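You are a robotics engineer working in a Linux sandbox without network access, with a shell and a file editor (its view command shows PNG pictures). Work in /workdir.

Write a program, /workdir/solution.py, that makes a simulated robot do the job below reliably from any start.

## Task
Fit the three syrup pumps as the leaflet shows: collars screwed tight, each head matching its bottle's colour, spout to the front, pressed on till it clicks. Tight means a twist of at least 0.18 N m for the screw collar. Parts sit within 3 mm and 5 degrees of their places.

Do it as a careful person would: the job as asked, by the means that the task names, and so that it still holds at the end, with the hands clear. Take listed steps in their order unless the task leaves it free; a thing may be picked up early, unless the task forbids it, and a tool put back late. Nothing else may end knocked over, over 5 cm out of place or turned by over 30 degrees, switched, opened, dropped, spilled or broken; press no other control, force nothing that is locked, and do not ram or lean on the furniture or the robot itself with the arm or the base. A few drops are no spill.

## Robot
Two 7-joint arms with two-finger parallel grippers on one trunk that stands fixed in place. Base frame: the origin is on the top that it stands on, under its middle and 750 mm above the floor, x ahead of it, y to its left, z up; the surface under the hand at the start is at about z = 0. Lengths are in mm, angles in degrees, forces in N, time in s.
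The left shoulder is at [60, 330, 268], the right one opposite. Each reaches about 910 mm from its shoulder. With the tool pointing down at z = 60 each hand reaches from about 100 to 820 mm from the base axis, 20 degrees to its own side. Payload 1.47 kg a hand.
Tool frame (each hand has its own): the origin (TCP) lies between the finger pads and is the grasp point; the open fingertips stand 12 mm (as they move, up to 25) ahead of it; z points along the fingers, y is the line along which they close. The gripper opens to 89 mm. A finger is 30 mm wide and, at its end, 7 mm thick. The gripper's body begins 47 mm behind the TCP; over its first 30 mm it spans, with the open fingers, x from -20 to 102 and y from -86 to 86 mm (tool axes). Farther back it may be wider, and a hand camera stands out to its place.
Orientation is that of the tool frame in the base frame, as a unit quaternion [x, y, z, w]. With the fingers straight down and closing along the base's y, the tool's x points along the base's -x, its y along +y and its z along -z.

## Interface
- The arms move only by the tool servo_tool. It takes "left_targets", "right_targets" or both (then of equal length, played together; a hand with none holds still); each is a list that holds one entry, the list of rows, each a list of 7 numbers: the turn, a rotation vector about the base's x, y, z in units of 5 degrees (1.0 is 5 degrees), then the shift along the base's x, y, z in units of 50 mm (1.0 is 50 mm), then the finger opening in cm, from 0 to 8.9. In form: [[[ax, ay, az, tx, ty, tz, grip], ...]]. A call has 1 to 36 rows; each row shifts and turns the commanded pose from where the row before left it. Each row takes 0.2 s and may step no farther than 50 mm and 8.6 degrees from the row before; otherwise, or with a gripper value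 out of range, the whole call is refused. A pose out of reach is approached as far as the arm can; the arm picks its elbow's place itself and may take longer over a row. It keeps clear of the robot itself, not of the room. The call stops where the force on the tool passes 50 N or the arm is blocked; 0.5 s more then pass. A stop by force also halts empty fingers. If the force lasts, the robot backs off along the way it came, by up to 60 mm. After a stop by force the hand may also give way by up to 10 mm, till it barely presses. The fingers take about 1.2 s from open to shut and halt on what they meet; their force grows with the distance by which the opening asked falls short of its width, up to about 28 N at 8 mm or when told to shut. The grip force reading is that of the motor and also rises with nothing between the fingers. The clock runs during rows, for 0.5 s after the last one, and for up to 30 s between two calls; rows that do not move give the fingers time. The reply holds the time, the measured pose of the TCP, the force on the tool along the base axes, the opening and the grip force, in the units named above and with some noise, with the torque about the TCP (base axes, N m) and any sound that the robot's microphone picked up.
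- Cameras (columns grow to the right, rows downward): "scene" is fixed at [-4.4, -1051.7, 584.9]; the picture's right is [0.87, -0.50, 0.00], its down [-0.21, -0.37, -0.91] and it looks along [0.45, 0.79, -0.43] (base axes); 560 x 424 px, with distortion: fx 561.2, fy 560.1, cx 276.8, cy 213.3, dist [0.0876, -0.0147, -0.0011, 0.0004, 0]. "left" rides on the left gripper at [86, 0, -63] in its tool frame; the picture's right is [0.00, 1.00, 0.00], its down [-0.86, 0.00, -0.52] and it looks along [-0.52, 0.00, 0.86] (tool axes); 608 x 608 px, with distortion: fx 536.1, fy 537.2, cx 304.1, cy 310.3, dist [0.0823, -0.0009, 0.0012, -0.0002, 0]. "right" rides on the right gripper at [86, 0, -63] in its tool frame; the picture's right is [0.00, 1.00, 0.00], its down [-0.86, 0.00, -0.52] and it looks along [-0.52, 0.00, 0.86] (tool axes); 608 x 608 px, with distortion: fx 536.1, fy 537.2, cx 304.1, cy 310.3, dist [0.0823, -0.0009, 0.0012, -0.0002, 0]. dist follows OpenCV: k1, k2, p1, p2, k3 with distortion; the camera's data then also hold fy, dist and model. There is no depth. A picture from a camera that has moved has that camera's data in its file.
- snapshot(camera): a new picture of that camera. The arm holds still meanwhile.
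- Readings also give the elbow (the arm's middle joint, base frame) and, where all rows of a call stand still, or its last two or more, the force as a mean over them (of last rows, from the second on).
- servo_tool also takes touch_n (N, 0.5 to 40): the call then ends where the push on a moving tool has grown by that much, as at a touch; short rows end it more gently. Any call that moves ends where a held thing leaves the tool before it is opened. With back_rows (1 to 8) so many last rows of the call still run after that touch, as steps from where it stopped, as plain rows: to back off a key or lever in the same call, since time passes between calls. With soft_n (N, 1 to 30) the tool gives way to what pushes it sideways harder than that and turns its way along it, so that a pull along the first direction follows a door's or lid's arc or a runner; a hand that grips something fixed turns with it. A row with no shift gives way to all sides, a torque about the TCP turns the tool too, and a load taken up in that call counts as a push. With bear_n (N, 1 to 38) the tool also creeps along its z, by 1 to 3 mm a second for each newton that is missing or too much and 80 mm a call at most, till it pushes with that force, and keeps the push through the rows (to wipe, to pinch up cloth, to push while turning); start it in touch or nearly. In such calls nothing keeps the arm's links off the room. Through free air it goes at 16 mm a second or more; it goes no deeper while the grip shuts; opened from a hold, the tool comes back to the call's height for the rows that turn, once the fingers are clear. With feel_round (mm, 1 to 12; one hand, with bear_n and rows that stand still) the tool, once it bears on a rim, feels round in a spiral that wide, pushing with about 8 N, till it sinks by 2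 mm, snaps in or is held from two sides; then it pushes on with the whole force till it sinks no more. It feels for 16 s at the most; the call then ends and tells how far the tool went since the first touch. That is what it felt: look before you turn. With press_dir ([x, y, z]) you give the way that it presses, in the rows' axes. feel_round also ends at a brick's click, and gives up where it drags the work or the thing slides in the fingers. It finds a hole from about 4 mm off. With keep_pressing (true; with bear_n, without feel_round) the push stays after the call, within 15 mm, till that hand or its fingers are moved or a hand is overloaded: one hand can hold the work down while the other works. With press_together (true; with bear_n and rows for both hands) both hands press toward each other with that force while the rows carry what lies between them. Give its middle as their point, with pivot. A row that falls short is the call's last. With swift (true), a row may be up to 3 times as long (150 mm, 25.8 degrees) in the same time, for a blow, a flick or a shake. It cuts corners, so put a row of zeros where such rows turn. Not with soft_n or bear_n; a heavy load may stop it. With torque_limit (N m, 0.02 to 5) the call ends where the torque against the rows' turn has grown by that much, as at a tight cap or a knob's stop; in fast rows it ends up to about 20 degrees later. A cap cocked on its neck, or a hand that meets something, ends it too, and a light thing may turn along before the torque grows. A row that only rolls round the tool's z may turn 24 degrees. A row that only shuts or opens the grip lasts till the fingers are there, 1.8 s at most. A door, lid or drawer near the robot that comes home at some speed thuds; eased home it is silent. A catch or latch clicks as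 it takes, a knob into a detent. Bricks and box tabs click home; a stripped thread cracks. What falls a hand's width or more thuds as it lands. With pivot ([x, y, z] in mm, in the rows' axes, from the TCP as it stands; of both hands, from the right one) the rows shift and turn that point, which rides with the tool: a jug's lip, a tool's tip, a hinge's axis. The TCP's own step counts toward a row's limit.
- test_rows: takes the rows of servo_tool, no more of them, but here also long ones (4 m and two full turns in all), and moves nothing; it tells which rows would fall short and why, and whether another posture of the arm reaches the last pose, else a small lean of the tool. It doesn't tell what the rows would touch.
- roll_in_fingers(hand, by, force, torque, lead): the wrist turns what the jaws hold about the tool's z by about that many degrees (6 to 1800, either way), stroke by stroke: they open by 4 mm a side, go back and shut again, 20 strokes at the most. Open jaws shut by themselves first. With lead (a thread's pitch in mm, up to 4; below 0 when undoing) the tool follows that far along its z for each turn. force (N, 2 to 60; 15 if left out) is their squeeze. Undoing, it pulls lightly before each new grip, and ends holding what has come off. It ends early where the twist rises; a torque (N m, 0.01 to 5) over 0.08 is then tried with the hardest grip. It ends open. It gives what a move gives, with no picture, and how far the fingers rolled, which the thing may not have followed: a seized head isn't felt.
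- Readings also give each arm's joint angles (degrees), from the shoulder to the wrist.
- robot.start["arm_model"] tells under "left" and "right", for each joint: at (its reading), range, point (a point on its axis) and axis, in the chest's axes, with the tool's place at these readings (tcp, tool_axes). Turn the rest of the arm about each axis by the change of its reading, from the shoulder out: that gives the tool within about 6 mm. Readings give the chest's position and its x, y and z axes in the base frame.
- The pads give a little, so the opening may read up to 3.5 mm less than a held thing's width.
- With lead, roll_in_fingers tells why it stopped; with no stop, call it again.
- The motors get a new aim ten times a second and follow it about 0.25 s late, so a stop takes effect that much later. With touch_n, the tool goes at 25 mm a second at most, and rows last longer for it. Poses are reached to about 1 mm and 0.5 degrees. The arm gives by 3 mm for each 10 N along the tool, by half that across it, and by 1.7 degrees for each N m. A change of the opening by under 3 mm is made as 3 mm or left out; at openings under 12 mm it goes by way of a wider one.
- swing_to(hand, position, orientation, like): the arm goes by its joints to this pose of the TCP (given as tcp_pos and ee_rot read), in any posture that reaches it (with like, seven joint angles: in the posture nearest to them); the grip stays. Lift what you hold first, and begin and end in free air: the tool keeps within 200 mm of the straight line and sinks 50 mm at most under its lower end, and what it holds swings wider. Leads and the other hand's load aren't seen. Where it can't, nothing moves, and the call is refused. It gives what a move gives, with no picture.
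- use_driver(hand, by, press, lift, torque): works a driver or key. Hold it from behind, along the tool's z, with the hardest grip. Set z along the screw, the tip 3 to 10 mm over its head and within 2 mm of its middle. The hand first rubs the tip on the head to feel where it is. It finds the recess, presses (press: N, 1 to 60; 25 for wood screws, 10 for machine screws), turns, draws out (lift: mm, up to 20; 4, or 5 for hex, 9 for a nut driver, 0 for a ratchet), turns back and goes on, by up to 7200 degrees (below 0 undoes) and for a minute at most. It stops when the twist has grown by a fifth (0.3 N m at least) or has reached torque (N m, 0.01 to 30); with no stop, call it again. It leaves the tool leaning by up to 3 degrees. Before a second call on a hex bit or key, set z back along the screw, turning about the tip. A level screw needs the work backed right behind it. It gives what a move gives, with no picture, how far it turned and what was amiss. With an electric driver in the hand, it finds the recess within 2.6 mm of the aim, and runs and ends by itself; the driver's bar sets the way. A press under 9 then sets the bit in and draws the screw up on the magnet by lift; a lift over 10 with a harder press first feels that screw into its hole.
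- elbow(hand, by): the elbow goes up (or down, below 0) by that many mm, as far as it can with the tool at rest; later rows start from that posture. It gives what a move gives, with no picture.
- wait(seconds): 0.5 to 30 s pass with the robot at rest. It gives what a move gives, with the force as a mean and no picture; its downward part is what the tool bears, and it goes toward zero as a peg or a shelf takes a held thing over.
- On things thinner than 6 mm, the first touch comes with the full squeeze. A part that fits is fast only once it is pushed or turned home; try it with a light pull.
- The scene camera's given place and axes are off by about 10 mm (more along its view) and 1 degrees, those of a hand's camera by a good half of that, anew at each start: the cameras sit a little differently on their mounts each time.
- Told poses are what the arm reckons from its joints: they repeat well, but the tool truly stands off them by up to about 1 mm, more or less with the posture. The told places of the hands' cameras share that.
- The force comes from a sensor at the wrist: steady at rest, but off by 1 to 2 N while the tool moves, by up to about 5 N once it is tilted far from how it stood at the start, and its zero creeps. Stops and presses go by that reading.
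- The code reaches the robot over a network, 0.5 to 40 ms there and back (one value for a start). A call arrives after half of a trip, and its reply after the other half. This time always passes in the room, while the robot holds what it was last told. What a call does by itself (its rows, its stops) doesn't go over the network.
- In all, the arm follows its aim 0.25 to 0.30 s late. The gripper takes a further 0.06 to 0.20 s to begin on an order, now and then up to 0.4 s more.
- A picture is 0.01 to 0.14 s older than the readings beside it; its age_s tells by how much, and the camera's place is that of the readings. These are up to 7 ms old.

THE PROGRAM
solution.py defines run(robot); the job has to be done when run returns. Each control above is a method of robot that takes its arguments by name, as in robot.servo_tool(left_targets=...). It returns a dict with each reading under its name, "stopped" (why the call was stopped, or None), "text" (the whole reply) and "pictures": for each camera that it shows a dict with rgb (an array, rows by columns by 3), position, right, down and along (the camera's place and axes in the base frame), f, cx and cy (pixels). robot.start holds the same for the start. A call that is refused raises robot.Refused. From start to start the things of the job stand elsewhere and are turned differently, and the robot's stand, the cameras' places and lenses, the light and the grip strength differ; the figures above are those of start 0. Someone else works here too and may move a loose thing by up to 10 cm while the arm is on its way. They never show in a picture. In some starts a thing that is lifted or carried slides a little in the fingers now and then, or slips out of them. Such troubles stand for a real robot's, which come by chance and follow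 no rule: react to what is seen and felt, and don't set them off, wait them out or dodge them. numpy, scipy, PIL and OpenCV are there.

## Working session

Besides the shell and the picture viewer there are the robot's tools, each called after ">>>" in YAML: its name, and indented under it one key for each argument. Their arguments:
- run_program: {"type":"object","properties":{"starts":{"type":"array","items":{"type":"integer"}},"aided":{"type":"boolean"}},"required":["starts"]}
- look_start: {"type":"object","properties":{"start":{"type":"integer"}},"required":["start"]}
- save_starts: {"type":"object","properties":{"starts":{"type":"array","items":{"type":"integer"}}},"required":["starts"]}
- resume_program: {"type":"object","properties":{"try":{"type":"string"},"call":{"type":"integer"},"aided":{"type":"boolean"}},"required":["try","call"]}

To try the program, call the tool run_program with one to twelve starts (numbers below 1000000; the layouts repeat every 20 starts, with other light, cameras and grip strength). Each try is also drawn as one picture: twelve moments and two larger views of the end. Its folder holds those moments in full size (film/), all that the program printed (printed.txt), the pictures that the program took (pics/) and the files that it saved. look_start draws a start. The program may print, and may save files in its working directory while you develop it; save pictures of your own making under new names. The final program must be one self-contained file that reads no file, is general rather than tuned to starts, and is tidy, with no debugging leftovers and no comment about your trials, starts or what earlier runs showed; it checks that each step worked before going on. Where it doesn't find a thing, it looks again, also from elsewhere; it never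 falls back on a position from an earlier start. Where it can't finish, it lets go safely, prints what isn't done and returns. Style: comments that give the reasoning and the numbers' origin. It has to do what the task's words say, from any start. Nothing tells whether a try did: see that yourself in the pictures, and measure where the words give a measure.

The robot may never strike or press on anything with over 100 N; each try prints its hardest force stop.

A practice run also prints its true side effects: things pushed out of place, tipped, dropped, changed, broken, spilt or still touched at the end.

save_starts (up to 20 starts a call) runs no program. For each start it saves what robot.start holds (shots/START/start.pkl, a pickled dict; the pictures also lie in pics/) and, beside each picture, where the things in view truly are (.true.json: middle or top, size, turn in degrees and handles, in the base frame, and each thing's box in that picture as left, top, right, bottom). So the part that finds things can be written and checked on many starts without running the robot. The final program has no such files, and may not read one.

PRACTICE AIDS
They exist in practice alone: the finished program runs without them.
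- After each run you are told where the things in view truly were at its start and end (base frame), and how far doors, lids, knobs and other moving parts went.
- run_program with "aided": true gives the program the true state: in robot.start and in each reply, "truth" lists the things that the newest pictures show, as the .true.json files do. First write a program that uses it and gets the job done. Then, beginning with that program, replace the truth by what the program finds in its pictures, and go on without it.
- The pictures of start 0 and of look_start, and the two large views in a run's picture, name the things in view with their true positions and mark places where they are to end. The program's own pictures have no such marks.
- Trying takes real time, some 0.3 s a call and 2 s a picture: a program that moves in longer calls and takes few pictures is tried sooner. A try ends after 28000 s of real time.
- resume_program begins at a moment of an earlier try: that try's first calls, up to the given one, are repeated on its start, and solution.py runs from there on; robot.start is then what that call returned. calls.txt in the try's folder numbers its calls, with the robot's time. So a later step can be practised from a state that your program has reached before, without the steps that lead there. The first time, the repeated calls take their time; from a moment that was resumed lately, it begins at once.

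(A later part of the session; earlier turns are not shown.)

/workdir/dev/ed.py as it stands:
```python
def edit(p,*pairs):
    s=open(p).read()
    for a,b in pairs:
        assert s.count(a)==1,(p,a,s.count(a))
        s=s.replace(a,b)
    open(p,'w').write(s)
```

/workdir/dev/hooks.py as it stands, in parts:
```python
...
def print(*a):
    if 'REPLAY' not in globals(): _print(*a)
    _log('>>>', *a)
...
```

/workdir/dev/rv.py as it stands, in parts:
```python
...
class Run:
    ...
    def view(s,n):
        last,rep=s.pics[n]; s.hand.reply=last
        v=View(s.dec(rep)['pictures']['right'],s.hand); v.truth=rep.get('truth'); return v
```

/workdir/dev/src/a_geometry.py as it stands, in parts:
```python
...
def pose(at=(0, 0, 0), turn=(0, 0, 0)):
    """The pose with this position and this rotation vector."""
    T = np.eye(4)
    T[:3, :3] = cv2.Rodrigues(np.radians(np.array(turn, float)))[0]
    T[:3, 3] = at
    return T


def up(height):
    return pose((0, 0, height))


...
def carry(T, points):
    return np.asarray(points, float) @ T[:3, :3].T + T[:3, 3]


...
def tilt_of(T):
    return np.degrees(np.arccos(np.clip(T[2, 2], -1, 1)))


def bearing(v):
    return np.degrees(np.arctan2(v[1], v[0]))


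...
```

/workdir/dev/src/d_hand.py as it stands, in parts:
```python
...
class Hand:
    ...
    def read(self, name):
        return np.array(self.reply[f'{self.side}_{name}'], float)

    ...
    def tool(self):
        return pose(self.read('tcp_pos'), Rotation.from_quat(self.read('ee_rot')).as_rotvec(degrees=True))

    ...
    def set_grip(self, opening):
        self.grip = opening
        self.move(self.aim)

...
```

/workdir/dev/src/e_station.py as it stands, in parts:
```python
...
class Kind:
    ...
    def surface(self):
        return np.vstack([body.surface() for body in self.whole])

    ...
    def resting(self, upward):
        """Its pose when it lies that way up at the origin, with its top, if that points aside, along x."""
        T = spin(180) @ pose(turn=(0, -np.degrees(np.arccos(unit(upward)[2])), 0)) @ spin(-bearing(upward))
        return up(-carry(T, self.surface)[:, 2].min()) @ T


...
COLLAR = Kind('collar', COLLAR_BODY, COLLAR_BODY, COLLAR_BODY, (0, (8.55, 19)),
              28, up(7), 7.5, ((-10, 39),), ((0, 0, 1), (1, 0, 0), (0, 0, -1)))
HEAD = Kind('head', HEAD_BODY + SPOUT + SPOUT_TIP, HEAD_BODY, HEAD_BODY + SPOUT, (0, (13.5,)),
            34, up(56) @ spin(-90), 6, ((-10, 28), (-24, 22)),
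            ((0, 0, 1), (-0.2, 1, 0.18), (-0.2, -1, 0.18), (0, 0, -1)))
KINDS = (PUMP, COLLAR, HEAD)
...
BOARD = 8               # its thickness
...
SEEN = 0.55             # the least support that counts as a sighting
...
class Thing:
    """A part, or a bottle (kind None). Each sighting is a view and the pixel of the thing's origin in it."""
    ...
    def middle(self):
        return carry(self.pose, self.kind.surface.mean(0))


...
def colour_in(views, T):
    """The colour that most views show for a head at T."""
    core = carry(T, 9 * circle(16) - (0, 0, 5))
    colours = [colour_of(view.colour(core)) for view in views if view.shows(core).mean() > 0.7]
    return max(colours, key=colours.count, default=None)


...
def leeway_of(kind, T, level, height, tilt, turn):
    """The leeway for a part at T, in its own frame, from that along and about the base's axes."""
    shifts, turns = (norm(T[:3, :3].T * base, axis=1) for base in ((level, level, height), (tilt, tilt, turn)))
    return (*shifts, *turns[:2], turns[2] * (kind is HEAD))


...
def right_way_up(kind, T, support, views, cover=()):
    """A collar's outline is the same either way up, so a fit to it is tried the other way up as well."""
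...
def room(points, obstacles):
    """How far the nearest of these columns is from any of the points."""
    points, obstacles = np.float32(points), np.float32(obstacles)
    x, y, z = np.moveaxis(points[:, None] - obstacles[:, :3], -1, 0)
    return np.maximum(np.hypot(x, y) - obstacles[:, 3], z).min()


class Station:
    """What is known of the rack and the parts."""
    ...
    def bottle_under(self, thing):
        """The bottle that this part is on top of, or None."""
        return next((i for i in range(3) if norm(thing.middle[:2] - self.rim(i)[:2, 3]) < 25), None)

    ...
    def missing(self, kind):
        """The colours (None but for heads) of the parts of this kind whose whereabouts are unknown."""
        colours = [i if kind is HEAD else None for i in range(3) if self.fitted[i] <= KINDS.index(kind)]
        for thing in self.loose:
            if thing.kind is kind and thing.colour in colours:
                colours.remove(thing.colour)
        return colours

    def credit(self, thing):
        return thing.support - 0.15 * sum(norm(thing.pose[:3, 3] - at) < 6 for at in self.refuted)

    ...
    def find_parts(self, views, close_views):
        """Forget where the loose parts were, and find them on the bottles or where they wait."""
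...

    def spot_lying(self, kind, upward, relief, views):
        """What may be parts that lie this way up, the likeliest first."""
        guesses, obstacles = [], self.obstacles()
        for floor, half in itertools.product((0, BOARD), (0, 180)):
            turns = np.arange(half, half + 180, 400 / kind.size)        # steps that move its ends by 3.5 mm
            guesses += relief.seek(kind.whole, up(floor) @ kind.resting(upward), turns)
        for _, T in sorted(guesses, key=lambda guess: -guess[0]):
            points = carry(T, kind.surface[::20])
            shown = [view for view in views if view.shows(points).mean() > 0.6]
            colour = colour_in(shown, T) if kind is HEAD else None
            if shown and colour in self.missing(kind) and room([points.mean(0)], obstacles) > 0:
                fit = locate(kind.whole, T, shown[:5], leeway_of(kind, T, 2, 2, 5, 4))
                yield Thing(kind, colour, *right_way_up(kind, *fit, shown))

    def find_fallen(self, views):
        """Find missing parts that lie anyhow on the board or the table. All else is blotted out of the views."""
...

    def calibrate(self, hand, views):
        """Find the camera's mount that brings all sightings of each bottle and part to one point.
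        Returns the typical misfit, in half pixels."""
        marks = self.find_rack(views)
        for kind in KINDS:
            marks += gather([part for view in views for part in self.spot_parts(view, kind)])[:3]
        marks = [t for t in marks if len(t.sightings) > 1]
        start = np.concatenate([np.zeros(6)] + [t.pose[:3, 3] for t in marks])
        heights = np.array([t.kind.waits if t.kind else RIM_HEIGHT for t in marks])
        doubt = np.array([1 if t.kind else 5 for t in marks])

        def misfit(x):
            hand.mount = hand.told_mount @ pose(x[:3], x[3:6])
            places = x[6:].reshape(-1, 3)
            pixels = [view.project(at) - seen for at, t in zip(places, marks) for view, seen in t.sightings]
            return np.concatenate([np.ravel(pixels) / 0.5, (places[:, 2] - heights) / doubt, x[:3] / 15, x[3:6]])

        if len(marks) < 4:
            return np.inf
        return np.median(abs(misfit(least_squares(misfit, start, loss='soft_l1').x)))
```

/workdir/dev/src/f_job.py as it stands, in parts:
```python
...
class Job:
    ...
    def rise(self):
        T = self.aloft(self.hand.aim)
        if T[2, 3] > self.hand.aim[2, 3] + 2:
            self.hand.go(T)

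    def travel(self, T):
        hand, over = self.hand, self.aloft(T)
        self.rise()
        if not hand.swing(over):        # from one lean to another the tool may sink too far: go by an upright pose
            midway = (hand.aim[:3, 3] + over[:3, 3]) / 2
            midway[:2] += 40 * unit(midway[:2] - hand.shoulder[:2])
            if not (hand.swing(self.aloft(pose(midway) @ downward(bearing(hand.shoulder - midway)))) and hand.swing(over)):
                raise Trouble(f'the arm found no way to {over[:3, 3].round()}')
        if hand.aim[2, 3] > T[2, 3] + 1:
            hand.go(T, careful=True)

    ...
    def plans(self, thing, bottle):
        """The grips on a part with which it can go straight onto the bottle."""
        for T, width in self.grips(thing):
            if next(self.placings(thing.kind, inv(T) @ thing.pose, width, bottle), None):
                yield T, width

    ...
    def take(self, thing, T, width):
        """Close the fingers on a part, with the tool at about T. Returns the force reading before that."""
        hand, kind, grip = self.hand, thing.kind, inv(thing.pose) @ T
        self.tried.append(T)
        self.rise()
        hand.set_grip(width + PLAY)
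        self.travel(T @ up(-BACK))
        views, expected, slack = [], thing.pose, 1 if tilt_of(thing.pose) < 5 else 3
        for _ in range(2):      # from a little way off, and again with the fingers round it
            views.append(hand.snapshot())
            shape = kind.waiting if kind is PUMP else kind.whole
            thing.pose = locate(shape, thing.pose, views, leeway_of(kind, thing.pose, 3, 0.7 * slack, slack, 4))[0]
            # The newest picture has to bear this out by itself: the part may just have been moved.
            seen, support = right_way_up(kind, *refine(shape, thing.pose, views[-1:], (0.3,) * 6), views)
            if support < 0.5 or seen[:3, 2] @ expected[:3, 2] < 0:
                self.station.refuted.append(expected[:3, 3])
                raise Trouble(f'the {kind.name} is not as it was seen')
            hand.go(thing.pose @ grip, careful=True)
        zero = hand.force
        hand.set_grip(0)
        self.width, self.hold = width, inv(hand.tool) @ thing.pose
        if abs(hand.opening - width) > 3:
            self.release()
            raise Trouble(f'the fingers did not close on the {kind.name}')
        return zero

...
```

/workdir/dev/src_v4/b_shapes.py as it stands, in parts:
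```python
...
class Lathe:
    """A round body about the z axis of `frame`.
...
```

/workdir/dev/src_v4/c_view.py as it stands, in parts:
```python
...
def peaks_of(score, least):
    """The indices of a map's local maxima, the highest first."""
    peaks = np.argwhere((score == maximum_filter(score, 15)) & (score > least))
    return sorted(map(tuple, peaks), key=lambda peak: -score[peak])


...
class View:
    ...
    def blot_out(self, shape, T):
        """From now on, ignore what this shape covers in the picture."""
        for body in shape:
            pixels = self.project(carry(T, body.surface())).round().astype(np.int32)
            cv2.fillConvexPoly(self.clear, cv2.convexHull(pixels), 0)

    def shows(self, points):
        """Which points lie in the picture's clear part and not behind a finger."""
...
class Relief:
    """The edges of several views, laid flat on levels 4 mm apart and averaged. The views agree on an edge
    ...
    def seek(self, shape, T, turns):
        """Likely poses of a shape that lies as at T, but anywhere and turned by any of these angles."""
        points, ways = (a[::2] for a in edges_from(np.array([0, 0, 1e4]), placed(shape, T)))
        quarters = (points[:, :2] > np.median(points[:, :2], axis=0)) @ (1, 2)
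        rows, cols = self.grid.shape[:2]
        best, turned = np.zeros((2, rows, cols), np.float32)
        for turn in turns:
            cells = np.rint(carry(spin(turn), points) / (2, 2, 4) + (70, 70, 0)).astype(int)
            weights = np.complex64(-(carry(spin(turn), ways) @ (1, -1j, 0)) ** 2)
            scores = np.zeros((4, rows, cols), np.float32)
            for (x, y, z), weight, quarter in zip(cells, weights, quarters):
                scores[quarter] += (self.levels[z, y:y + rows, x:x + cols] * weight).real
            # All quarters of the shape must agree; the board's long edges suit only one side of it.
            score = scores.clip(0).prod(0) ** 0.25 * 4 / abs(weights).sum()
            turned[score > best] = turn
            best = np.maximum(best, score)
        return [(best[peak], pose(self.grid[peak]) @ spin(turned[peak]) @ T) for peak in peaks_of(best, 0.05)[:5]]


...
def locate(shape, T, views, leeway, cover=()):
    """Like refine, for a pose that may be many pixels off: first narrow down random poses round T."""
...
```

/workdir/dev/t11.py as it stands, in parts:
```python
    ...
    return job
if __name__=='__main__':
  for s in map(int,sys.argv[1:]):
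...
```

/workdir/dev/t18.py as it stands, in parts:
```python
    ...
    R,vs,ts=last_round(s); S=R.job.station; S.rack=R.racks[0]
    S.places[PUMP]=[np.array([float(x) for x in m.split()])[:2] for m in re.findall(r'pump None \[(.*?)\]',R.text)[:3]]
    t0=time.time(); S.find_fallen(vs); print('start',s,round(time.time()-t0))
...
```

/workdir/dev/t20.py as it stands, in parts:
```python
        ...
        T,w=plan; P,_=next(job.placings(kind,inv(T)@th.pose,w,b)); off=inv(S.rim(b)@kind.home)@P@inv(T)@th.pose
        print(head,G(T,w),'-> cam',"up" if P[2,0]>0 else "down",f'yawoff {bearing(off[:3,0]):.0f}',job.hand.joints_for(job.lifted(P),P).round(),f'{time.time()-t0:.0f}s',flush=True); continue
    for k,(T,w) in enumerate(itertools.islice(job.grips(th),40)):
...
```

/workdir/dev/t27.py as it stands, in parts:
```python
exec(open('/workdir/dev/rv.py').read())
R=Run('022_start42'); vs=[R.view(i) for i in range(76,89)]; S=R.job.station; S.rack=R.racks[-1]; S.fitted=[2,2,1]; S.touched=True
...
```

```bash
cd /workdir/dev; python3 - <<'E'
from ed import edit
edit('src/f_job.py',("""                    self.rise()
                    hand.set_grip(0)
                    self.travel(up(12) @ T)""","""                    self.tried.append(T)
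                    self.rise()
                    hand.set_grip(0)
                    self.travel(up(12) @ T)"""))
E
cat > t28.py <<'E'
# redo recorded surveys offline: run, sim time of the SURVEY line
exec(open('/workdir/dev/rv.py').read())
def redo(R,when):
    L=R.text.split('\n'); k=[i for i,l in enumerate(L) if 'SURVEY' in l and abs(float(l[1:7])-when)<2][0]
    j=max(i for i in range(k) if '>>>' in L[i] or i==0); ns=[int(m) for l in L[j:k] for m in re.findall(r'pic (\d+)',l)]
    vs=[R.view(i) for i in ns]; S=R.job.station=Station(); S.touched=True
    m=re.findall(r'rack \[(.*?)\] \[(.*?)\] fitted (.*)',L[k])[0]; S.rack=pose(*[[float(x) for x in a.split()] for a in m[:2]]); S.fitted=eval(m[2])
    for kind in KINDS: S.places[kind]=[tuple(float(x) for x in m.split())[:2] for m in re.findall(kind.name+r' \S+ \[(.*?)\] tilt',R.text)[:3]]
    close=[v for v in vs if v.tool[2,3]<300 and abs(v.tool[2,2])>0.99][:3]
    t0=time.time(); S.find_parts(vs,close)
    if any(map(S.missing,KINDS)): S.find_fallen(vs)
    print(R.name,when,len(vs),len(close),f'{time.time()-t0:.0f}s')
    for x in S.loose:
        if tilt_of(x.pose)>5 or S.bottle_under(x) is not None or x.support<0.65: print(f'   {x.kind.name} {x.colour} mid {x.middle.round()} tilt {tilt_of(x.pose):.0f} axis {bearing(x.pose[:3,2]):.0f} s {x.support:.2f} on {S.bottle_under(x)}')
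    for l in L[k:k+16]:
        if 'TRUE' in l: print('   ',l[16:])
    print('    missing',[S.missing(kd) for kd in KINDS],flush=True)
    return S
def plan(R,S):
    job=R.job; job.hand.reply=R.job.hand.robot.start
    for th in list(S.loose):
        if not (tilt_of(th.pose)>5 or S.bottle_under(th) is not None): continue
        n=KINDS.index(th.kind); bs=[th.colour] if th.colour is not None else [S.bottle_under(th)] if S.bottle_under(th) is not None else [i for i in range(3) if S.fitted[i]==n][:1]
        for b in bs:
            t0=time.time(); p=next(job.plans(th,b),None)
            if p: print('    direct',th.kind.name,f'lean {180-tilt_of(inv(th.pose)@p[0]):.0f} offv {180-tilt_of(p[0]):.0f} w {p[1]}'); continue
            class Stop(Exception): pass
            def stop(*a): raise Stop
            job.pick=job.rise=stop
            for f,a in ((job.shift,(th,b)),(job.drag,(th,))):
                try: f(*a)
                except Stop: print('    ',f.__name__,th.kind.name,f'{time.time()-t0:.0f}s',job.tried[-1][:3,2:].T.round(2) if job.tried else ''); break
            else: print('    NO PLAN')
if __name__=='__main__':
  for spec in sys.argv[1:]:
    name,ws=spec.split(':'); R=Run(name)
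    for w in ws.split(','): plan(R,redo(R,float(w)))
E
export OMP_NUM_THREADS=1 OPENBLAS_NUM_THREADS=1; (python3 t28.py 022_start50:894,229.6 022_start41:637,237.9 > /tmp/a.txt 2>&1 &); python3 t28.py 022_start42:887,1598,2064 022_start48:1442,1864 > /tmp/b.txt 2>&1; sleep 5; cat /tmp/a.txt /tmp/b.txt | cut -c1-170
```

```text
022_start50 894.0 13 3 45s
   collar None mid [357.  -8. 172.] tilt 55 axis -159 s 0.77 on 0
   pump None mid [301.  26.  20.] tilt 85 axis -128 s 0.81 on None
      TRUE syrup pump [303.0, 29.0, 19.0] 146.0 85
      TRUE screw collar [357.0, -8.0, 172.0] -89.0 55
    missing [[], [], []]
    direct collar lean 0 offv 55 w 39
     drag pump 3s [[  0.5    0.    -0.87]
 [293.46  23.73  56.42]]
022_start50 229.6 13 3 41s
   pump None mid [302.  26.  20.] tilt 85 axis -128 s 0.79 on None
      TRUE syrup pump [303.0, 29.0, 19.0] 146.0 85
    missing [[], [], []]
     drag pump 3s [[  0.71   0.    -0.71]
 [294.23  25.24  60.47]]
022_start41 637.0 7 3 17s
   collar None mid [288. -89.  17.] tilt 180 axis 70 s 0.95 on None
      TRUE screw collar [288.0, -88.0, 18.0] 30.0 180
    missing [[], [], []]
     shift collar 3s 
022_start41 237.9 13 3 39s
   pump None mid [243. 267.  11.] tilt 85 axis 38 s 0.77 on None
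      TRUE syrup pump [241.0, 267.0, 11.0] 127.0 85
    missing [[], [], []]
    direct pump lean 100 offv 15 w 10
022_start42 887.0 13 3 46s
      TRUE screw collar [268.0, -157.0, 28.0] 22.0 90
    missing [[], [None], []]
022_start42 1598.0 13 3 60s
   head 1 mid [ 355. -258.   18.] tilt 179 axis -29 s 0.85 on None
      TRUE screw collar [268.0, -157.0, 28.0] 22.0 90
      TRUE pump head [356.0, -259.0, 21.0] -114.0 180
    missing [[], [None], []]
     shift head 3s 
022_start42 2064.0 13 3 56s
   head 1 mid [228. -36.  18.] tilt 81 axis 2 s 0.87 on None
      TRUE screw collar [268.0, -157.0, 28.0] 22.0 90
      TRUE pump head [225.0, -36.0, 17.0] 131.0 80
    missing [[], [None], []]
    direct head lean 80 offv 1 w 22
022_start48 1442.0 13 3 39s
   collar None mid [ 286. -153.   17.] tilt 179 axis 161 s 0.86 on None
   head 1 mid [ 309. -430.   10.] tilt 165 axis 76 s 0.87 on None
      TRUE pump head [309.0, -431.0, 13.0] -142.0 163
      TRUE screw collar [286.0, -153.0, 18.0] 45.0 180
    missing [[], [], []]
     shift collar 12s 
     shift head 2s 
022_start48 1864.0 13 3 36s
   collar None mid [ 286. -153.   17.] tilt 179 axis 168 s 0.86 on None
   head 1 mid [ 278. -419.   10.] tilt 80 axis 80 s 0.84 on None
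      TRUE pump head [278.0, -423.0, 9.0] -151.0 80
      TRUE screw collar [286.0, -153.0, 18.0] 45.0 180
    missing [[], [], []]
     shift collar 7s 
    direct head lean 60 offv 20 w 22
```

```bash
cd /workdir/dev; cat > /tmp/t.py <<'E'
exec(open('/workdir/dev/t28.py').read().split("if __name__")[0])
_s=Station.spot_lying
def sp(self,kind,upward,relief,views):
    for t in _s(self,kind,upward,relief,views):
        print('  ',upward,t.middle.round(),round(tilt_of(t.pose)),round(t.support,2)); yield t
Station.spot_lying=sp
_k=Relief.seek
def k(self,*a):
    r=_k(self,*a); print([(round(float(s),2),*map(int,carry(T,(0,0,-10)))) for s,T in r]); return r
Relief.seek=k
R=Run('022_start42'); S=redo(R,887); print(S.places,[(x.kind.name,x.middle.round()) for x in S.loose])
E
python3 /tmp/t.py | cut -c1-220
```

```text
[(0.62, 266, -156, 10), (0.57, 332, -232, 10), (0.47, 242, -230, 10), (0.4, 426, -232, 10), (0.22, 454, 170, 10)]
[(0.62, 266, -156, 9), (0.56, 332, -232, 10), (0.47, 242, -230, 10), (0.41, 426, -232, 9), (0.22, 454, 170, 10)]
[(0.56, 268, -156, 18), (0.46, 330, -230, 18), (0.37, 244, -236, 18), (0.37, 422, -228, 18), (0.23, 310, -176, 18)]
[(0.55, 268, -156, 18), (0.46, 330, -230, 18), (0.37, 244, -236, 18), (0.36, 422, -228, 18), (0.23, 310, -176, 18)]
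   (0, 0, 1) [ 265. -155.   15.] 172 0.35
   (0, 0, 1) [ 264. -155.   13.] 172 0.33
   (0, 0, 1) [ 266. -158.   23.] 7 0.37
   (0, 0, 1) [ 267. -158.   22.] 7 0.37
   (0, 0, 1) [ 308. -179.   18.] 5 0.17
   (0, 0, 1) [ 310. -177.   17.] 2 0.15
   (0, 0, 1) [452. 171.   9.] 178 0.24
   (0, 0, 1) [452. 171.   9.] 178 0.24
[(0.71, 401, -254, 19), (0.57, 481, -82, 19), (0.54, 460, 244, 19), (0.52, 460, -15, 19), (0.52, 239, -154, 19)]
[(0.58, 480, -86, 19), (0.58, 237, -156, 19), (0.58, 406, -232, 19), (0.53, 451, -296, 19), (0.5, 460, 244, 19)]
[(0.53, 401, -252, 27), (0.53, 458, -18, 27), (0.52, 265, -157, 27), (0.52, 405, -228, 27), (0.5, 481, -78, 27)]
[(0.54, 307, -240, 27), (0.53, 482, -78, 27), (0.5, 268, -158, 27), (0.47, 239, -156, 27), (0.46, 180, -272, 27)]
   (1, 0, 0) [ 402. -255.   16.] 87 0.42
   (1, 0, 0) [479. -84.  20.] 87 0.3
   (1, 0, 0) [ 237. -157.   19.] 85 0.3
   (1, 0, 0) [ 404. -236.   20.] 89 0.35
   (1, 0, 0) [481. -82.  18.] 92 0.3
   (1, 0, 0) [460. 244.  18.] 86 0.53
   (1, 0, 0) [ 402. -252.   23.] 84 0.36
   (1, 0, 0) [479. -75.  28.] 100 0.34
[(0.71, 266, -156, 10), (0.62, 332, -230, 10), (0.53, 244, -230, 10), (0.49, 426, -230, 10), (0.24, 454, 170, 9)]
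[(0.71, 266, -156, 10), (0.63, 334, -230, 10), (0.54, 242, -230, 10), (0.49, 426, -230, 10), (0.24, 452, 170, 10)]
[(0.66, 268, -156, 18), (0.44, 332, -226, 18), (0.38, 244, -236, 18), (0.37, 424, -226, 18), (0.23, 312, -176, 18)]
[(0.66, 268, -156, 18), (0.46, 330, -228, 18), (0.38, 244, -236, 18), (0.38, 424, -226, 18), (0.24, 312, -176, 18)]
   (0, 0, -1) [ 264. -154.   13.] 175 0.33
   (0, 0, -1) [ 264. -154.   13.] 175 0.34
   (0, 0, -1) [ 267. -157.   23.] 173 0.36
   (0, 0, -1) [ 267. -157.   22.] 172 0.39
   (0, 0, -1) [452. 171.  10.] 176 0.24
   (0, 0, -1) [453. 171.   9.] 179 0.22
   (0, 0, -1) [ 310. -175.   16.] 175 0.17
   (0, 0, -1) [ 310. -178.   17.] 176 0.18
022_start42 887 13 3 44s
      TRUE screw collar [268.0, -157.0, 28.0] 22.0 90
    missing [[], [None], []]
{Kind(name='pump', whole=[<__main__.Lathe object at 0x7fbc21b9c690>, <__main__.Lathe object at 0x7fbc21b9c7d0>, <__main__.Lathe object at 0x7fbc2214ac40>], waiting=[<__main__.Lathe object at 0x7fbc21b9c690>, <__main__.La
       [0., 1., 0., 0.],
       [0., 0., 1., 0.],
       [0., 0., 0., 1.]]), perch=0, grips=((11, 16), (34, 10), (-14, 22.8)), rests=((1, 0, 0.09),)): [(410.64, 224.72), (340.7, 225.06), (270.66, 225.49)], Kind(name='collar', whole=[<__main__.Lathe object at 0x7fbc2214a
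       [0., 1., 0., 0.],
       [0., 0., 1., 7.],
       [0., 0., 0., 1.]]), perch=7.5, grips=((-10, 39),), rests=((0, 0, 1), (1, 0, 0), (0, 0, -1))): [(232.41, -124.34), (237.71, -55.4), (244.49, 75.72)], Kind(name='head', whole=[<__main__.Lathe object at 0x7fbc2294b1d
       [-1.,  0.,  0.,  0.],
       [ 0.,  0.,  1., 56.],
       [ 0.,  0.,  0.,  1.]]), perch=6, grips=((-10, 28), (-24, 22)), rests=((0, 0, 1), (-0.2, 1, 0.18), (-0.2, -1, 0.18), (0, 0, -1))): [(428.34, -230.22), (336.23, -229.99), (244.28, -229.61), (np.float64(244.245379923
```

```bash
cd /workdir/dev; python3 - <<'E'
from ed import edit
edit('src/c_view.py',("peaks_of(best, 0.05)[:5]","peaks_of(best, 0.05)[:10]"))
s=open('src/e_station.py').read()
a=s.index("    def spot_lying("); b=s.index("    def calibrate(")
s=s[:a]+'''    def spot_lying(self, kind, relief, views):
        """What may be parts that lie on the board or the table, the likeliest first."""
        guesses, obstacles = [], self.obstacles()
        for upward, floor in itertools.product(kind.rests, (0, BOARD)):
            turns = np.arange(0, 360, 400 / kind.size)      # steps that move its ends by 3.5 mm
            if kind is COLLAR:      # it is round, and which way up it lies is told later
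                turns = turns[:1] if upward[2] else turns[turns < 180]
            for half in np.array_split(turns, min(len(turns), 2)):
                guesses += relief.seek(kind.whole, up(floor) @ kind.resting(upward), half)
        for _, T in sorted(guesses, key=lambda guess: -guess[0]):
            points = carry(T, kind.surface[::20])
            shown = [view for view in views if view.shows(points).mean() > 0.6]
            colour = colour_in(shown, T) if kind is HEAD else None
            if shown and colour in self.missing(kind) and room([points.mean(0)], obstacles) > 0:
                fit = locate(kind.whole, T, shown[:5], leeway_of(kind, T, 2, 2, 5, 4))
                yield Thing(kind, colour, *right_way_up(kind, *fit, shown))

    def find_fallen(self, views):
        """Find missing parts that lie anyhow. All that is known is blotted out of the views."""
        for view, (x, y, top, radius) in itertools.product(views, self.obstacles()):
            view.blot_out([Lathe([(radius - 3, 20), (radius - 3, np.clip(top, 21, 250))])], pose((x, y, 0)))
        relief = Relief(views)
        for kind in filter(self.missing, KINDS):
            things = list(itertools.islice(self.spot_lying(kind, relief, views), 50))
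            for thing in sorted(things, key=self.credit, reverse=True):
                apart = all(norm(thing.middle - other.middle) > 20 for other in self.loose)
                if self.credit(thing) > SEEN + 0.05 and thing.colour in self.missing(kind) and apart:
                    self.loose.append(thing)

'''+s[b:]
open('src/e_station.py','w').write(s)
E
export OMP_NUM_THREADS=1 OPENBLAS_NUM_THREADS=1; sed -i 's/S.places\[PUMP\]=\[np.array(\[float(x) for x in m.split()\])\[:2\]/S.places[PUMP]=[tuple(float(x) for x in m.split())[:2]/' t18.py; (timeout 570 python3 t18.py 23 25 27  > /tmp/a.txt 2>&1 &); timeout 500 python3 t28.py 022_start42:887,1598 022_start48:1442 > /tmp/b.txt 2>&1; timeout 200 python3 t18.py 33  >> /tmp/b.txt 2>&1; cat /tmp/a.txt /tmp/b.txt | cut -c1-170
```

```text
start 23 107
   screw collar [213.0, 108.0, 18.0] 180 132.0 -> [ 0.24  0.73 -0.24] tilt 179 axis 159 col None s 0.90
   pump head [314.0, -275.0, 21.0] 0 -84.0 -> [ 0.42 -0.31 -0.54] tilt 2 axis 174 col 0 s 0.76
   screw collar [231.0, -58.0, 18.0] 0 -90.0 -> [ 0.84  0.14 -0.43] tilt 1 axis -132 col None s 0.86
   pump head [262.0, -25.0, 17.0] 80 146.0 -> [-0.6   0.22  0.07] tilt 80 axis 18 col 1 s 0.87
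   pump head [362.0, -206.0, 33.0] 80 -76.0 -> MISSED
   FALSE head [ 382.05 -211.85   23.37] 81 2 0.8
start 25 101
   syrup pump [622.0, 135.0, 11.0] 84 57.0 -> [ 0.1  -1.11 -0.99] tilt 83 axis -175 col None s 0.72
   screw collar [-113.0, 353.0, 19.0] 87 128.0 -> MISSED
   pump head [385.0, -369.0, 17.0] 80 141.0 -> [-0.36 -0.32 -0.34] tilt 81 axis 13 col 0 s 0.73
   screw collar [225.0, -96.0, 18.0] 0 -84.0 -> [ 0.16 -0.26 -0.98] tilt 2 axis -1 col None s 0.87
   pump head [256.0, -237.0, 21.0] 180 3.0 -> [ 0.21 -0.78 -0.03] tilt 179 axis 109 col 1 s 0.85
   screw collar [688.0, -1333.0, 20.0] 90 115.0 -> MISSED
   pump head [321.0, -348.0, 21.0] 180 60.0 -> [-0.07 -0.9   0.53] tilt 179 axis 164 col 2 s 0.86
022_start42 887.0 13 3 59s
   collar None mid [ 267. -157.   28.] tilt 90 axis 112 s 0.75 on None
      TRUE screw collar [268.0, -157.0, 28.0] 22.0 90
    missing [[], [], []]
    direct collar lean 50 offv 40 w 39
022_start42 1598.0 13 3 74s
   collar None mid [ 267. -157.   28.] tilt 91 axis 112 s 0.74 on None
   head 1 mid [ 355. -258.   17.] tilt 179 axis -34 s 0.85 on None
      TRUE screw collar [268.0, -157.0, 28.0] 22.0 90
      TRUE pump head [356.0, -259.0, 21.0] -114.0 180
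    missing [[], [], []]
    direct collar lean 50 offv 41 w 39
     shift head 3s 
022_start48 1442.0 13 3 45s
   collar None mid [ 286. -153.   17.] tilt 179 axis 161 s 0.86 on None
   head 1 mid [ 309. -430.   10.] tilt 165 axis 76 s 0.87 on None
      TRUE pump head [309.0, -431.0, 13.0] -142.0 163
      TRUE screw collar [286.0, -153.0, 18.0] 45.0 180
    missing [[], [], []]
     shift collar 13s 
     shift head 2s 
start 33 103
   screw collar [260.0, 19.0, 18.0] 180 133.0 -> [ 0.65 -0.44 -1.11] tilt 179 axis -40 col None s 0.92
   pump head [245.0, -307.0, 21.0] 0 -143.0 -> [ 0.38 -0.57 -0.95] tilt 2 axis 101 col 0 s 0.82
   screw collar [282.0, -50.0, 18.0] 0 -85.0 -> [ 0.2   0.3  -0.64] tilt 1 axis -171 col None s 0.88
   pump head [86.0, -172.0, 13.0] 180 172.0 -> [-0.65 -0.27 -0.42] tilt 179 axis -137 col 1 s 0.85
   screw collar [291.0, -180.0, 18.0] 0 -86.0 -> [ 0.7  -0.61 -0.51] tilt 1 axis 106 col None s 0.83
   pump head [362.0, -302.0, 17.0] 80 -118.0 -> [ 0.63 -0.21 -0.36] tilt 79 axis 114 col 2 s 0.80
```

```bash
cd /workdir/dev; ls; cat make.sh; wc -l src/*; ls /workdir /workdir/runs 2>/dev/null | head -80
```

```text
base.py
dd.py
ed.py
hooks.py
lay.py
leaf.png
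lg.sh
m.png
m004.npy
m2.png
make.sh
mont.py
rights.png
rp.py
rv.py
scenes0.png
scenes1.png
src
src_v1
src_v2
src_v3
src_v4
t1.py
t10.py
t11.py
t12.py
t13.py
t14.py
t15.py
t16.py
t17.py
t18.py
t19.py
t2.py
t20.py
t21.py
t22.py
t23.py
t24.py
t25.py
t26.py
t27.py
t28.py
t3.py
t4.py
t5.py
t6.py
t7.py
t8.py
t9.py
tv.py
vis.py
x_drop.py
x_hand.py
x_slip.py
#!/bin/bash
# make.sh [extra.py]: practice build; make.sh final: the clean program
cd /workdir/dev
if [ "$1" = final ]; then cat src/[a-y]_*.py > ../solution.py; else cat src/[a-y]_*.py hooks.py $1 > ../solution.py; fi
python3 -m py_compile ../solution.py && rm -rf ../__pycache__ && wc -l ../solution.py
   79 src/a_geometry.py
   84 src/b_shapes.py
  211 src/c_view.py
  173 src/d_hand.py
  366 src/e_station.py
  518 src/f_job.py
 1431 total
/workdir:
dev
pics
runs
shots
solution.py
start0

/workdir/runs:
002_start4
003_start0
004_start0
005_start0
006_start0
007_start8
008_start8
009_start8
010_start8
011_start8
012_start8
013_start1
013_start12
013_start16
013_start9
014_start1
014_start11
014_start16
014_start2
014_start4
014_start9
015_start11
016_start20
016_start23
016_start25
016_start26
016_start27
016_start30
016_start33
016_start34
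016_start35
016_start37
016_start38
016_start39
017_start15
017_start16
017_start19
017_start4
018_start15
019_start100
019_start103
019_start106
019_start115
019_start117
019_start118
020_start0
021_start0
022_start41
022_start42
022_start45
022_start47
022_start48
022_start50
022_start53
```

```bash
cd /workdir/dev; cat src/a_geometry.py src/b_shapes.py src/c_view.py
```

```text
"""Fit three syrup pumps in the leaflet's order: pumps in, collars tight, heads clicked on.

Lengths are in mm, angles in degrees, forces in N. A pose is a 4 x 4 matrix, in the base
frame unless its name says otherwise. Things are found in the hand cameras' pictures by
fitting the edges of their known shapes, and every step is checked by feel and by sight.
"""
import contextlib
import functools
import itertools
from dataclasses import dataclass

import cv2
import numpy as np
from numpy.linalg import inv, norm
from scipy.ndimage import gaussian_filter, map_coordinates, maximum_filter
from scipy.optimize import least_squares
from scipy.spatial.transform import Rotation


class Trouble(Exception):
    """A step did not work; the text says what was seen or felt."""


class Refusal(Trouble):
    """The robot turned a move down, and nothing moved."""


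# ---------------------------------------------------------------- geometry

def unit(v):
    return v / np.maximum(norm(v, axis=-1, keepdims=True), 1e-9)


def wrap(angle):
    return (angle + 180) % 360 - 180


def pose(at=(0, 0, 0), turn=(0, 0, 0)):
    """The pose with this position and this rotation vector."""
    T = np.eye(4)
    T[:3, :3] = cv2.Rodrigues(np.radians(np.array(turn, float)))[0]
    T[:3, 3] = at
    return T


def up(height):
    return pose((0, 0, height))


def spin(angle):
    return pose(turn=(0, 0, angle))


def carry(T, points):
    return np.asarray(points, float) @ T[:3, :3].T + T[:3, 3]


def turn_of(T):
    return Rotation.from_matrix(T[:3, :3]).as_rotvec(degrees=True)


def tilt_of(T):
    return np.degrees(np.arccos(np.clip(T[2, 2], -1, 1)))


def bearing(v):
    return np.degrees(np.arctan2(v[1], v[0]))


def circle(count):
    a = np.arange(count) * 2 * np.pi / count
    return np.c_[np.cos(a), np.sin(a), np.zeros(count)]


def downward(yaw, lean=0):
    """The tool pointing down; its camera faces the bearing `yaw` and its fingers lean that way."""
    return spin(yaw) @ pose(turn=(0, 180 - lean, 0))


# ---------------------------------------------------------------- the things' shapes

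class Lathe:
    """A round body about the z axis of `frame`.

    `outline` gives (radius, height) from the bottom up. `rims` are the circles that show as edges
    even where they aren't on the silhouette: those that bound a flat top or underside.
    """

    def __init__(self, outline, rims=(), bore=0, frame=np.eye(4)):
        self.outline, self.rims, self.bore, self.frame = np.array(outline, float), rims, bore, frame

    def hides(self, points):
        x, y, z = np.moveaxis(carry(inv(self.frame), points), -1, 0)
        radius = np.interp(z, self.outline[:, 1], self.outline[:, 0], left=0, right=0)
        return (np.hypot(x, y) < radius - 0.2) & (np.hypot(x, y) >= self.bore)

    def surface(self):
        """Points all over the body."""
        low, high = self.outline[[0, -1], 1]
        heights = np.r_[self.outline[:, 1], np.arange(low, high, 2)]
        radii = np.r_[self.outline[:, 0], np.interp(np.arange(low, high, 2), *self.outline.T[::-1])]
        return carry(self.frame, np.vstack([r * circle(24) + (0, 0, h) for r, h in zip(radii, heights)]))

    def edges(self, eye):
        """Points about 1.5 mm apart on the rims and the silhouette, each with its edge's direction."""
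        eye = carry(inv(self.frame), eye)
        points, ways = [], []

        def add_circle(radius, height, where=lambda ring: slice(None)):
            ring = circle(int(4 * radius) + 8)
            ring = ring[where(ring)]
            points.append(ring * radius + (0, 0, height))
            ways.append(np.cross((0, 0, 1), ring))

        for radius, height in self.rims:
            if (eye[2] < height) == (height == self.outline[0, 1]):
                add_circle(radius, height)
        # A corner of the outline is on the silhouette where just one of its two faces is in sight.
        faces = np.vstack([(1, 0), np.diff(self.outline, axis=0), (-1, 0)])
        for (r, h), below, above in zip(self.outline, faces, faces[1:]):
            add_circle(r, h, lambda ring: np.not_equal(*(dh * (ring @ eye - r) > dr * (eye[2] - h)
                                                         for dr, dh in (below, above))))
        for (r0, h0), (r1, h1) in zip(self.outline, self.outline[1:]):
            if h1 - h0 < 3:
                continue
            # The line of sight grazes a cone this far round from the eye's side.
            graze = (r0 + (r1 - r0) * (eye[2] - h0) / (h1 - h0)) / max(norm(eye[:2]), 1e-6)
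            for side in (-1, 1) if abs(graze) < 1 else ():
                a = np.arctan2(eye[1], eye[0]) + side * np.arccos(graze)
                low, high = (np.array([r * np.cos(a), r * np.sin(a), h]) for r, h in ((r0, h0), (r1, h1)))
                line = np.linspace(low, high, int((h1 - h0) / 1.5) + 2)[1:-1]
                points.append(line)
                ways.append(np.tile(unit(high - low), (len(line), 1)))
        return carry(self.frame, np.vstack(points)), np.vstack(ways) @ self.frame[:3, :3].T


def placed(shape, T):
    """A shape is a list of lathes; this is the same shape, moved."""
    return [Lathe(body.outline, body.rims, body.bore, T @ body.frame) for body in shape]


def edges_from(eye, shape, cover=()):
    """The shape's edge points in sight of the eye, and their directions. `cover` is a further shape that
    may hide them."""
    points, ways = (np.vstack(a) for a in zip(*(body.edges(eye) for body in shape)))
    sight = points[:, None] + unit(eye - points)[:, None] * np.arange(0.7, 70, 1.2)[:, None]
    seen = ~np.any([body.hides(sight).any(-1) for body in [*shape, *cover]], axis=0)
    return points[seen], ways[seen]


# The dimensions were measured in close pictures. The origins are the centres of the neck's rim, of
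# the underside of the pump's flange, and of the collar's and the head's top; the spout runs along x.
NECK = [Lathe([(18.1, -17.8), (18.1, -15.8), (15.2, -15.8), (15.2, 0)], [(15.2, 0), (12.1, -1.3)], bore=13.3)]
PUMP_TOP = [Lathe([(15, 0), (15, 2.5), (8, 2.5), (8, 16.3), (6.5, 18), (5, 18), (5, 41), (4, 42)],
                  [(15, 2.5), (4, 42)])]
PUMP_BODY = [Lathe([(4, -62), (4, -40), (11.4, -28), (11.4, 0)])]
DIP_TUBE = [Lathe([(4, -118), (4, -62)])]
COLLAR_BODY = [Lathe([(19.5, -20), (19.5, -0.9), (18.6, 0)], [(18.6, 0), (8.55, 0), (19.5, -20), (16.5, -20)])]
HEAD_BODY = [Lathe([(11, -26), (11, -14), (14, -8), (14, -1.5), (13.2, 0)], [(13.2, 0), (11, -26), (5.3, -26)])]
SPOUT = [Lathe([(3.9, 12), (3.2, 42)], frame=pose((0, 0, -4.5), (0, 90, 0)))]
SPOUT_TIP = [Lathe([(3, 0), (2.9, 9)], frame=pose((44, 0, -5), (0, 145, 0)))]


# ---------------------------------------------------------------- seeing

def edge_field(rgb):
    """Each pixel's edge as a complex number: near 1 in size on an edge, at twice its normal's angle.

    Doubling the angle drops the edge's polarity. Dividing by the strongest gradient nearby, and by
    the picture's own grain, makes faint and strong edges count alike in any light.
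    """
    smooth = cv2.GaussianBlur(rgb, (0, 0), 0.8)
    gradient = cv2.Scharr(smooth, -1, 1, 0, scale=1 / 32) + 1j * cv2.Scharr(smooth, -1, 0, 1, scale=1 / 32)
    power = (abs(gradient) ** 2).sum(-1)
    grain = np.percentile(power[power > 0], 35) if power.any() else 1
    return (gradient ** 2).sum(-1) / (cv2.dilate(power, np.ones((3, 3))) + 10 * grain + 1)


def sample(image, pixels):
    return map_coordinates(image, [pixels[..., 1], pixels[..., 0]], order=1)


def level_grid(height, step):
    (x0, x1), (y0, y1) = WORK_AREA
    return np.stack(np.meshgrid(np.arange(x0, x1, step), np.arange(y0, y1, step), [height]), -1)[:, :, 0].astype(float)


def peaks_of(score, least):
    """The indices of a map's local maxima, the highest first."""
    peaks = np.argwhere((score == maximum_filter(score, 15)) & (score > least))
    return sorted(map(tuple, peaks), key=lambda peak: -score[peak])


def told_pose(picture):
    T = pose(picture['position'])
    T[:3, :3] = np.transpose([picture['right'], picture['down'], picture['along']])
    return pose(T[:3, 3], turn_of(T))


class View:
    """One picture of a hand's camera."""

    def __init__(self, picture, hand):
        self.rgb = picture['rgb'].astype(np.float32)
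        self.field = edge_field(self.rgb)
        self.soft_field = gaussian_filter(self.field, 1.2)
        # The picture's axes have more digits than the tool's reading; the place is the reading's,
        # so that what is seen is in the same terms as what is commanded.
        self.tool = pose(hand.tool[:3, 3], turn_of(told_pose(picture) @ inv(hand.told_mount)))
        self.focal = np.array([picture['f'], picture['fy']])
        self.middle = np.array([picture['cx'], picture['cy']])
        self.lens = picture['dist']
        self.hand, self.opening = hand, hand.opening
        self.clear = np.pad(np.ones(np.subtract(self.field.shape, 8), np.uint8), 4)

    @property
    def camera(self):
        return self.tool @ self.hand.mount

    def project(self, points):
        x, y, z = np.moveaxis(carry(inv(self.camera), points), -1, 0)
        x, y = (np.clip(a / np.maximum(z, 1e-3), -2, 2) for a in (x, y))
        k1, k2, p1, p2, k3 = self.lens
        rr = x * x + y * y
        k = 1 + rr * (k1 + rr * (k2 + rr * k3))
        bent = (x * k + 2 * p1 * x * y + p2 * (rr + 2 * x * x), y * k + 2 * p2 * x * y + p1 * (rr + 2 * y * y))
        return np.stack(bent, -1) * self.focal + self.middle

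    def blot_out(self, shape, T):
        """From now on, ignore what this shape covers in the picture."""
        for body in shape:
            pixels = self.project(carry(T, body.surface())).round().astype(np.int32)
            cv2.fillConvexPoly(self.clear, cv2.convexHull(pixels), 0)

    def shows(self, points):
        """Which points lie in the picture's clear part and not behind a finger."""
        inside = sample(self.clear, self.project(points)) > 0
        eye = carry(inv(self.tool), self.camera[:3, 3])
        sight = carry(inv(self.tool), points) - eye + 1e-9
        for low, high in finger_boxes(self.opening):
            a, b = (low - eye) / sight, (high - eye) / sight
            inside &= np.minimum(a, b).max(-1) > np.minimum(np.maximum(a, b).min(-1), 1)
        return inside

    def colour(self, points):
        """The median red, green and blue at these points."""
        pixels = self.project(points)
        return np.array([np.median(sample(self.rgb[..., c], pixels)) for c in range(3)])

    def edges(self, shape, T, cover=()):
        """The edge points that this view shows of `shape` at T (in its own frame), with their
        normals in the picture."""
        points, ways = edges_from(carry(inv(T), self.camera[:3, 3]), shape, cover)
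        seen = self.shows(carry(T, points))
        points, ways = points[seen], ways[seen]
        along = unit(self.project(carry(T, points + 0.1 * ways)) - self.project(carry(T, points)))
        return points, along[:, ::-1] * (1, -1)

    def match(self, shape, T, cover=()):
        """How well the picture's edges agree with those of the shape at T, without any fitting."""
        points, normals = self.edges(shape, T, cover)
        return (sample(self.soft_field, self.project(carry(T, points))) @ (normals @ (1, -1j)) ** 2).real / (len(points) + 10)

    def nearest_edges(self, pixels, normals, reach):
        """How far along each normal an edge that runs the same way lies, and how clear it is (0 to 1)."""
        steps = np.arange(-reach - 0.5, reach + 0.6, 0.5)
        field = sample(self.field, pixels[:, None] + steps[:, None] * normals[:, None])
        match = (field * ((normals @ (1, -1j)) ** 2)[:, None]).real
        before, at, after = match[:, :-2], match[:, 1:-1], match[:, 2:]
        peaks = np.where((at >= before) & (at > after), at, 0).clip(0)
        best = np.arange(len(pixels)), (peaks * np.exp(-(steps[1:-1] / reach) ** 2)).argmax(-1)
        between = (after - before)[best] / np.maximum((2 * at - before - after)[best], 1e-6) / 4
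        return steps[1:-1][best[1]] + between.clip(-0.25, 0.25), peaks[best]

    def laid_flat(self, grid):
        """The picture's edges as seen from straight above, if all that it shows lay on this level grid."""
        return edge_field(cv2.remap(self.rgb, self.project(grid).astype(np.float32), None, cv2.INTER_LINEAR))

    def rings(self, height, radii):
        """Where level, concentric circles lie at this height: centres, the clearest first."""
        grid = level_grid(height, 1)
        field = self.laid_flat(grid)
        offset = np.add.outer(1j * np.arange(-22, 23), np.arange(-22, 23))
        band = sum(np.exp(-((abs(offset) - r) / 0.8) ** 2) for r in radii)
        kernel = band * np.exp(2j * np.angle(offset)) / band.sum()
        score = cv2.filter2D(field.real, -1, kernel.real) + cv2.filter2D(field.imag, -1, kernel.imag)
        return [grid[peak] for peak in peaks_of(score, 0.15)[:12]]


class Relief:
    """The edges of several views, laid flat on levels 4 mm apart and averaged. The views agree on an edge
    only on its true level, so a shape can be sought all over the table as if seen from straight above."""

    def __init__(self, views):
        grids = [level_grid(height, 2) for height in range(0, 52, 4)]
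        self.grid, total, count = grids[0], 0, 1
        for view in views:
            shown = view.shows(grids[4])
            total = total + np.complex64([view.laid_flat(grid) * shown for grid in grids])
            count = count + shown
        total = gaussian_filter(total / np.sqrt(count, dtype=np.float32), (0.4, 0.5, 0.5))
        self.levels = np.pad(total, ((0, 0), (70, 70), (70, 70)))

    def seek(self, shape, T, turns):
        """Likely poses of a shape that lies as at T, but anywhere and turned by any of these angles."""
        points, ways = (a[::2] for a in edges_from(np.array([0, 0, 1e4]), placed(shape, T)))
        quarters = (points[:, :2] > np.median(points[:, :2], axis=0)) @ (1, 2)
        rows, cols = self.grid.shape[:2]
        best, turned = np.zeros((2, rows, cols), np.float32)
        for turn in turns:
            cells = np.rint(carry(spin(turn), points) / (2, 2, 4) + (70, 70, 0)).astype(int)
            weights = np.complex64(-(carry(spin(turn), ways) @ (1, -1j, 0)) ** 2)
            scores = np.zeros((4, rows, cols), np.float32)
            for (x, y, z), weight, quarter in zip(cells, weights, quarters):
                scores[quarter] += (self.levels[z, y:y + rows, x:x + cols] * weight).real
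            # All quarters of the shape must agree; the board's long edges suit only one side of it.
            score = scores.clip(0).prod(0) ** 0.25 * 4 / abs(weights).sum()
            turned[score > best] = turn
            best = np.maximum(best, score)
        return [(best[peak], pose(self.grid[peak]) @ spin(turned[peak]) @ T) for peak in peaks_of(best, 0.05)[:10]]


def refine(shape, T, views, leeway, cover=(), step=np.zeros(6)):
    """Fit the shape's edges to the pictures' edges, starting from the pose T.

    `leeway` tells how far T may be off: three shifts and three turns in its own frame, 0 for not at all.
    Returns the pose, and the share of the shape's edges that the pictures bear out.
    """
    leeway = np.array(leeway, float)

    def moved(step):
        return T @ pose(*(step * leeway).reshape(2, 3))

    for reach in (4, 3, 2, 1.5, 1.5):
        now = moved(step)
        slopes, gaps, clarity = [], [], []
        for view in views:
            points, normals = view.edges(shape, now, cover)
            pixels = view.project(carry(now, points))
            gap, clear = view.nearest_edges(pixels, normals, reach)
            slopes.append(np.array([((view.project(carry(moved(step + d), points)) - pixels) * normals).sum(-1)
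                                    for d in np.eye(6) / 100]).T * 100)
            gaps.append(gap)
            clarity.append(clear)
        slopes, gaps, clarity = np.vstack(slopes), np.concatenate(gaps), np.concatenate(clarity)
        if len(gaps) < 20:
            return T, 0.0
        change = np.zeros(6)
        for _ in range(4):
            # Neighbouring points err alike, so each counts as if it were good to only 2 pixels.
            weight = clarity / (1 + (3 * (gaps - slopes @ change) / reach) ** 2) / 2 ** 2
            change = np.linalg.solve(slopes.T * weight @ slopes + np.eye(6), slopes.T * weight @ gaps - step)
        step = step + change
    return moved(step), float(np.mean((clarity > 0.2) & (abs(gaps - slopes @ change) < 1.1)))


def locate(shape, T, views, leeway, cover=()):
    """Like refine, for a pose that may be many pixels off: first narrow down random poses round T."""
    random, leeway = np.random.default_rng(0), np.array(leeway, float)
    edges = [view.edges(shape, T, cover) for view in views]
    steps = np.zeros((1, 6))
    for spread, blur in ((1, 4), (0.35, 2.5), (0.15, 1.5), (0.06, 1)):
        steps = random.choice(steps, 1200) + random.normal(0, spread, (1200, 6))
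        turns = Rotation.from_rotvec(steps[:, 3:] * leeway[3:], degrees=True).as_matrix()
        score = np.zeros(len(steps))
        for view, (points, normals) in zip(views, edges):
            moved = points[::2] @ turns.transpose(0, 2, 1) + (steps * leeway)[:, None, :3]
            field = sample(gaussian_filter(view.field, blur), view.project(carry(T, moved)))
            score += (field @ (normals[::2] @ (1, -1j)) ** 2).real
        steps = steps[np.argsort(-score)[:15]]
    fits = [refine(shape, T, views, leeway, cover, step) for step in (np.zeros(6), steps[0])]
    return max(fits, key=lambda fit: fit[1])
```

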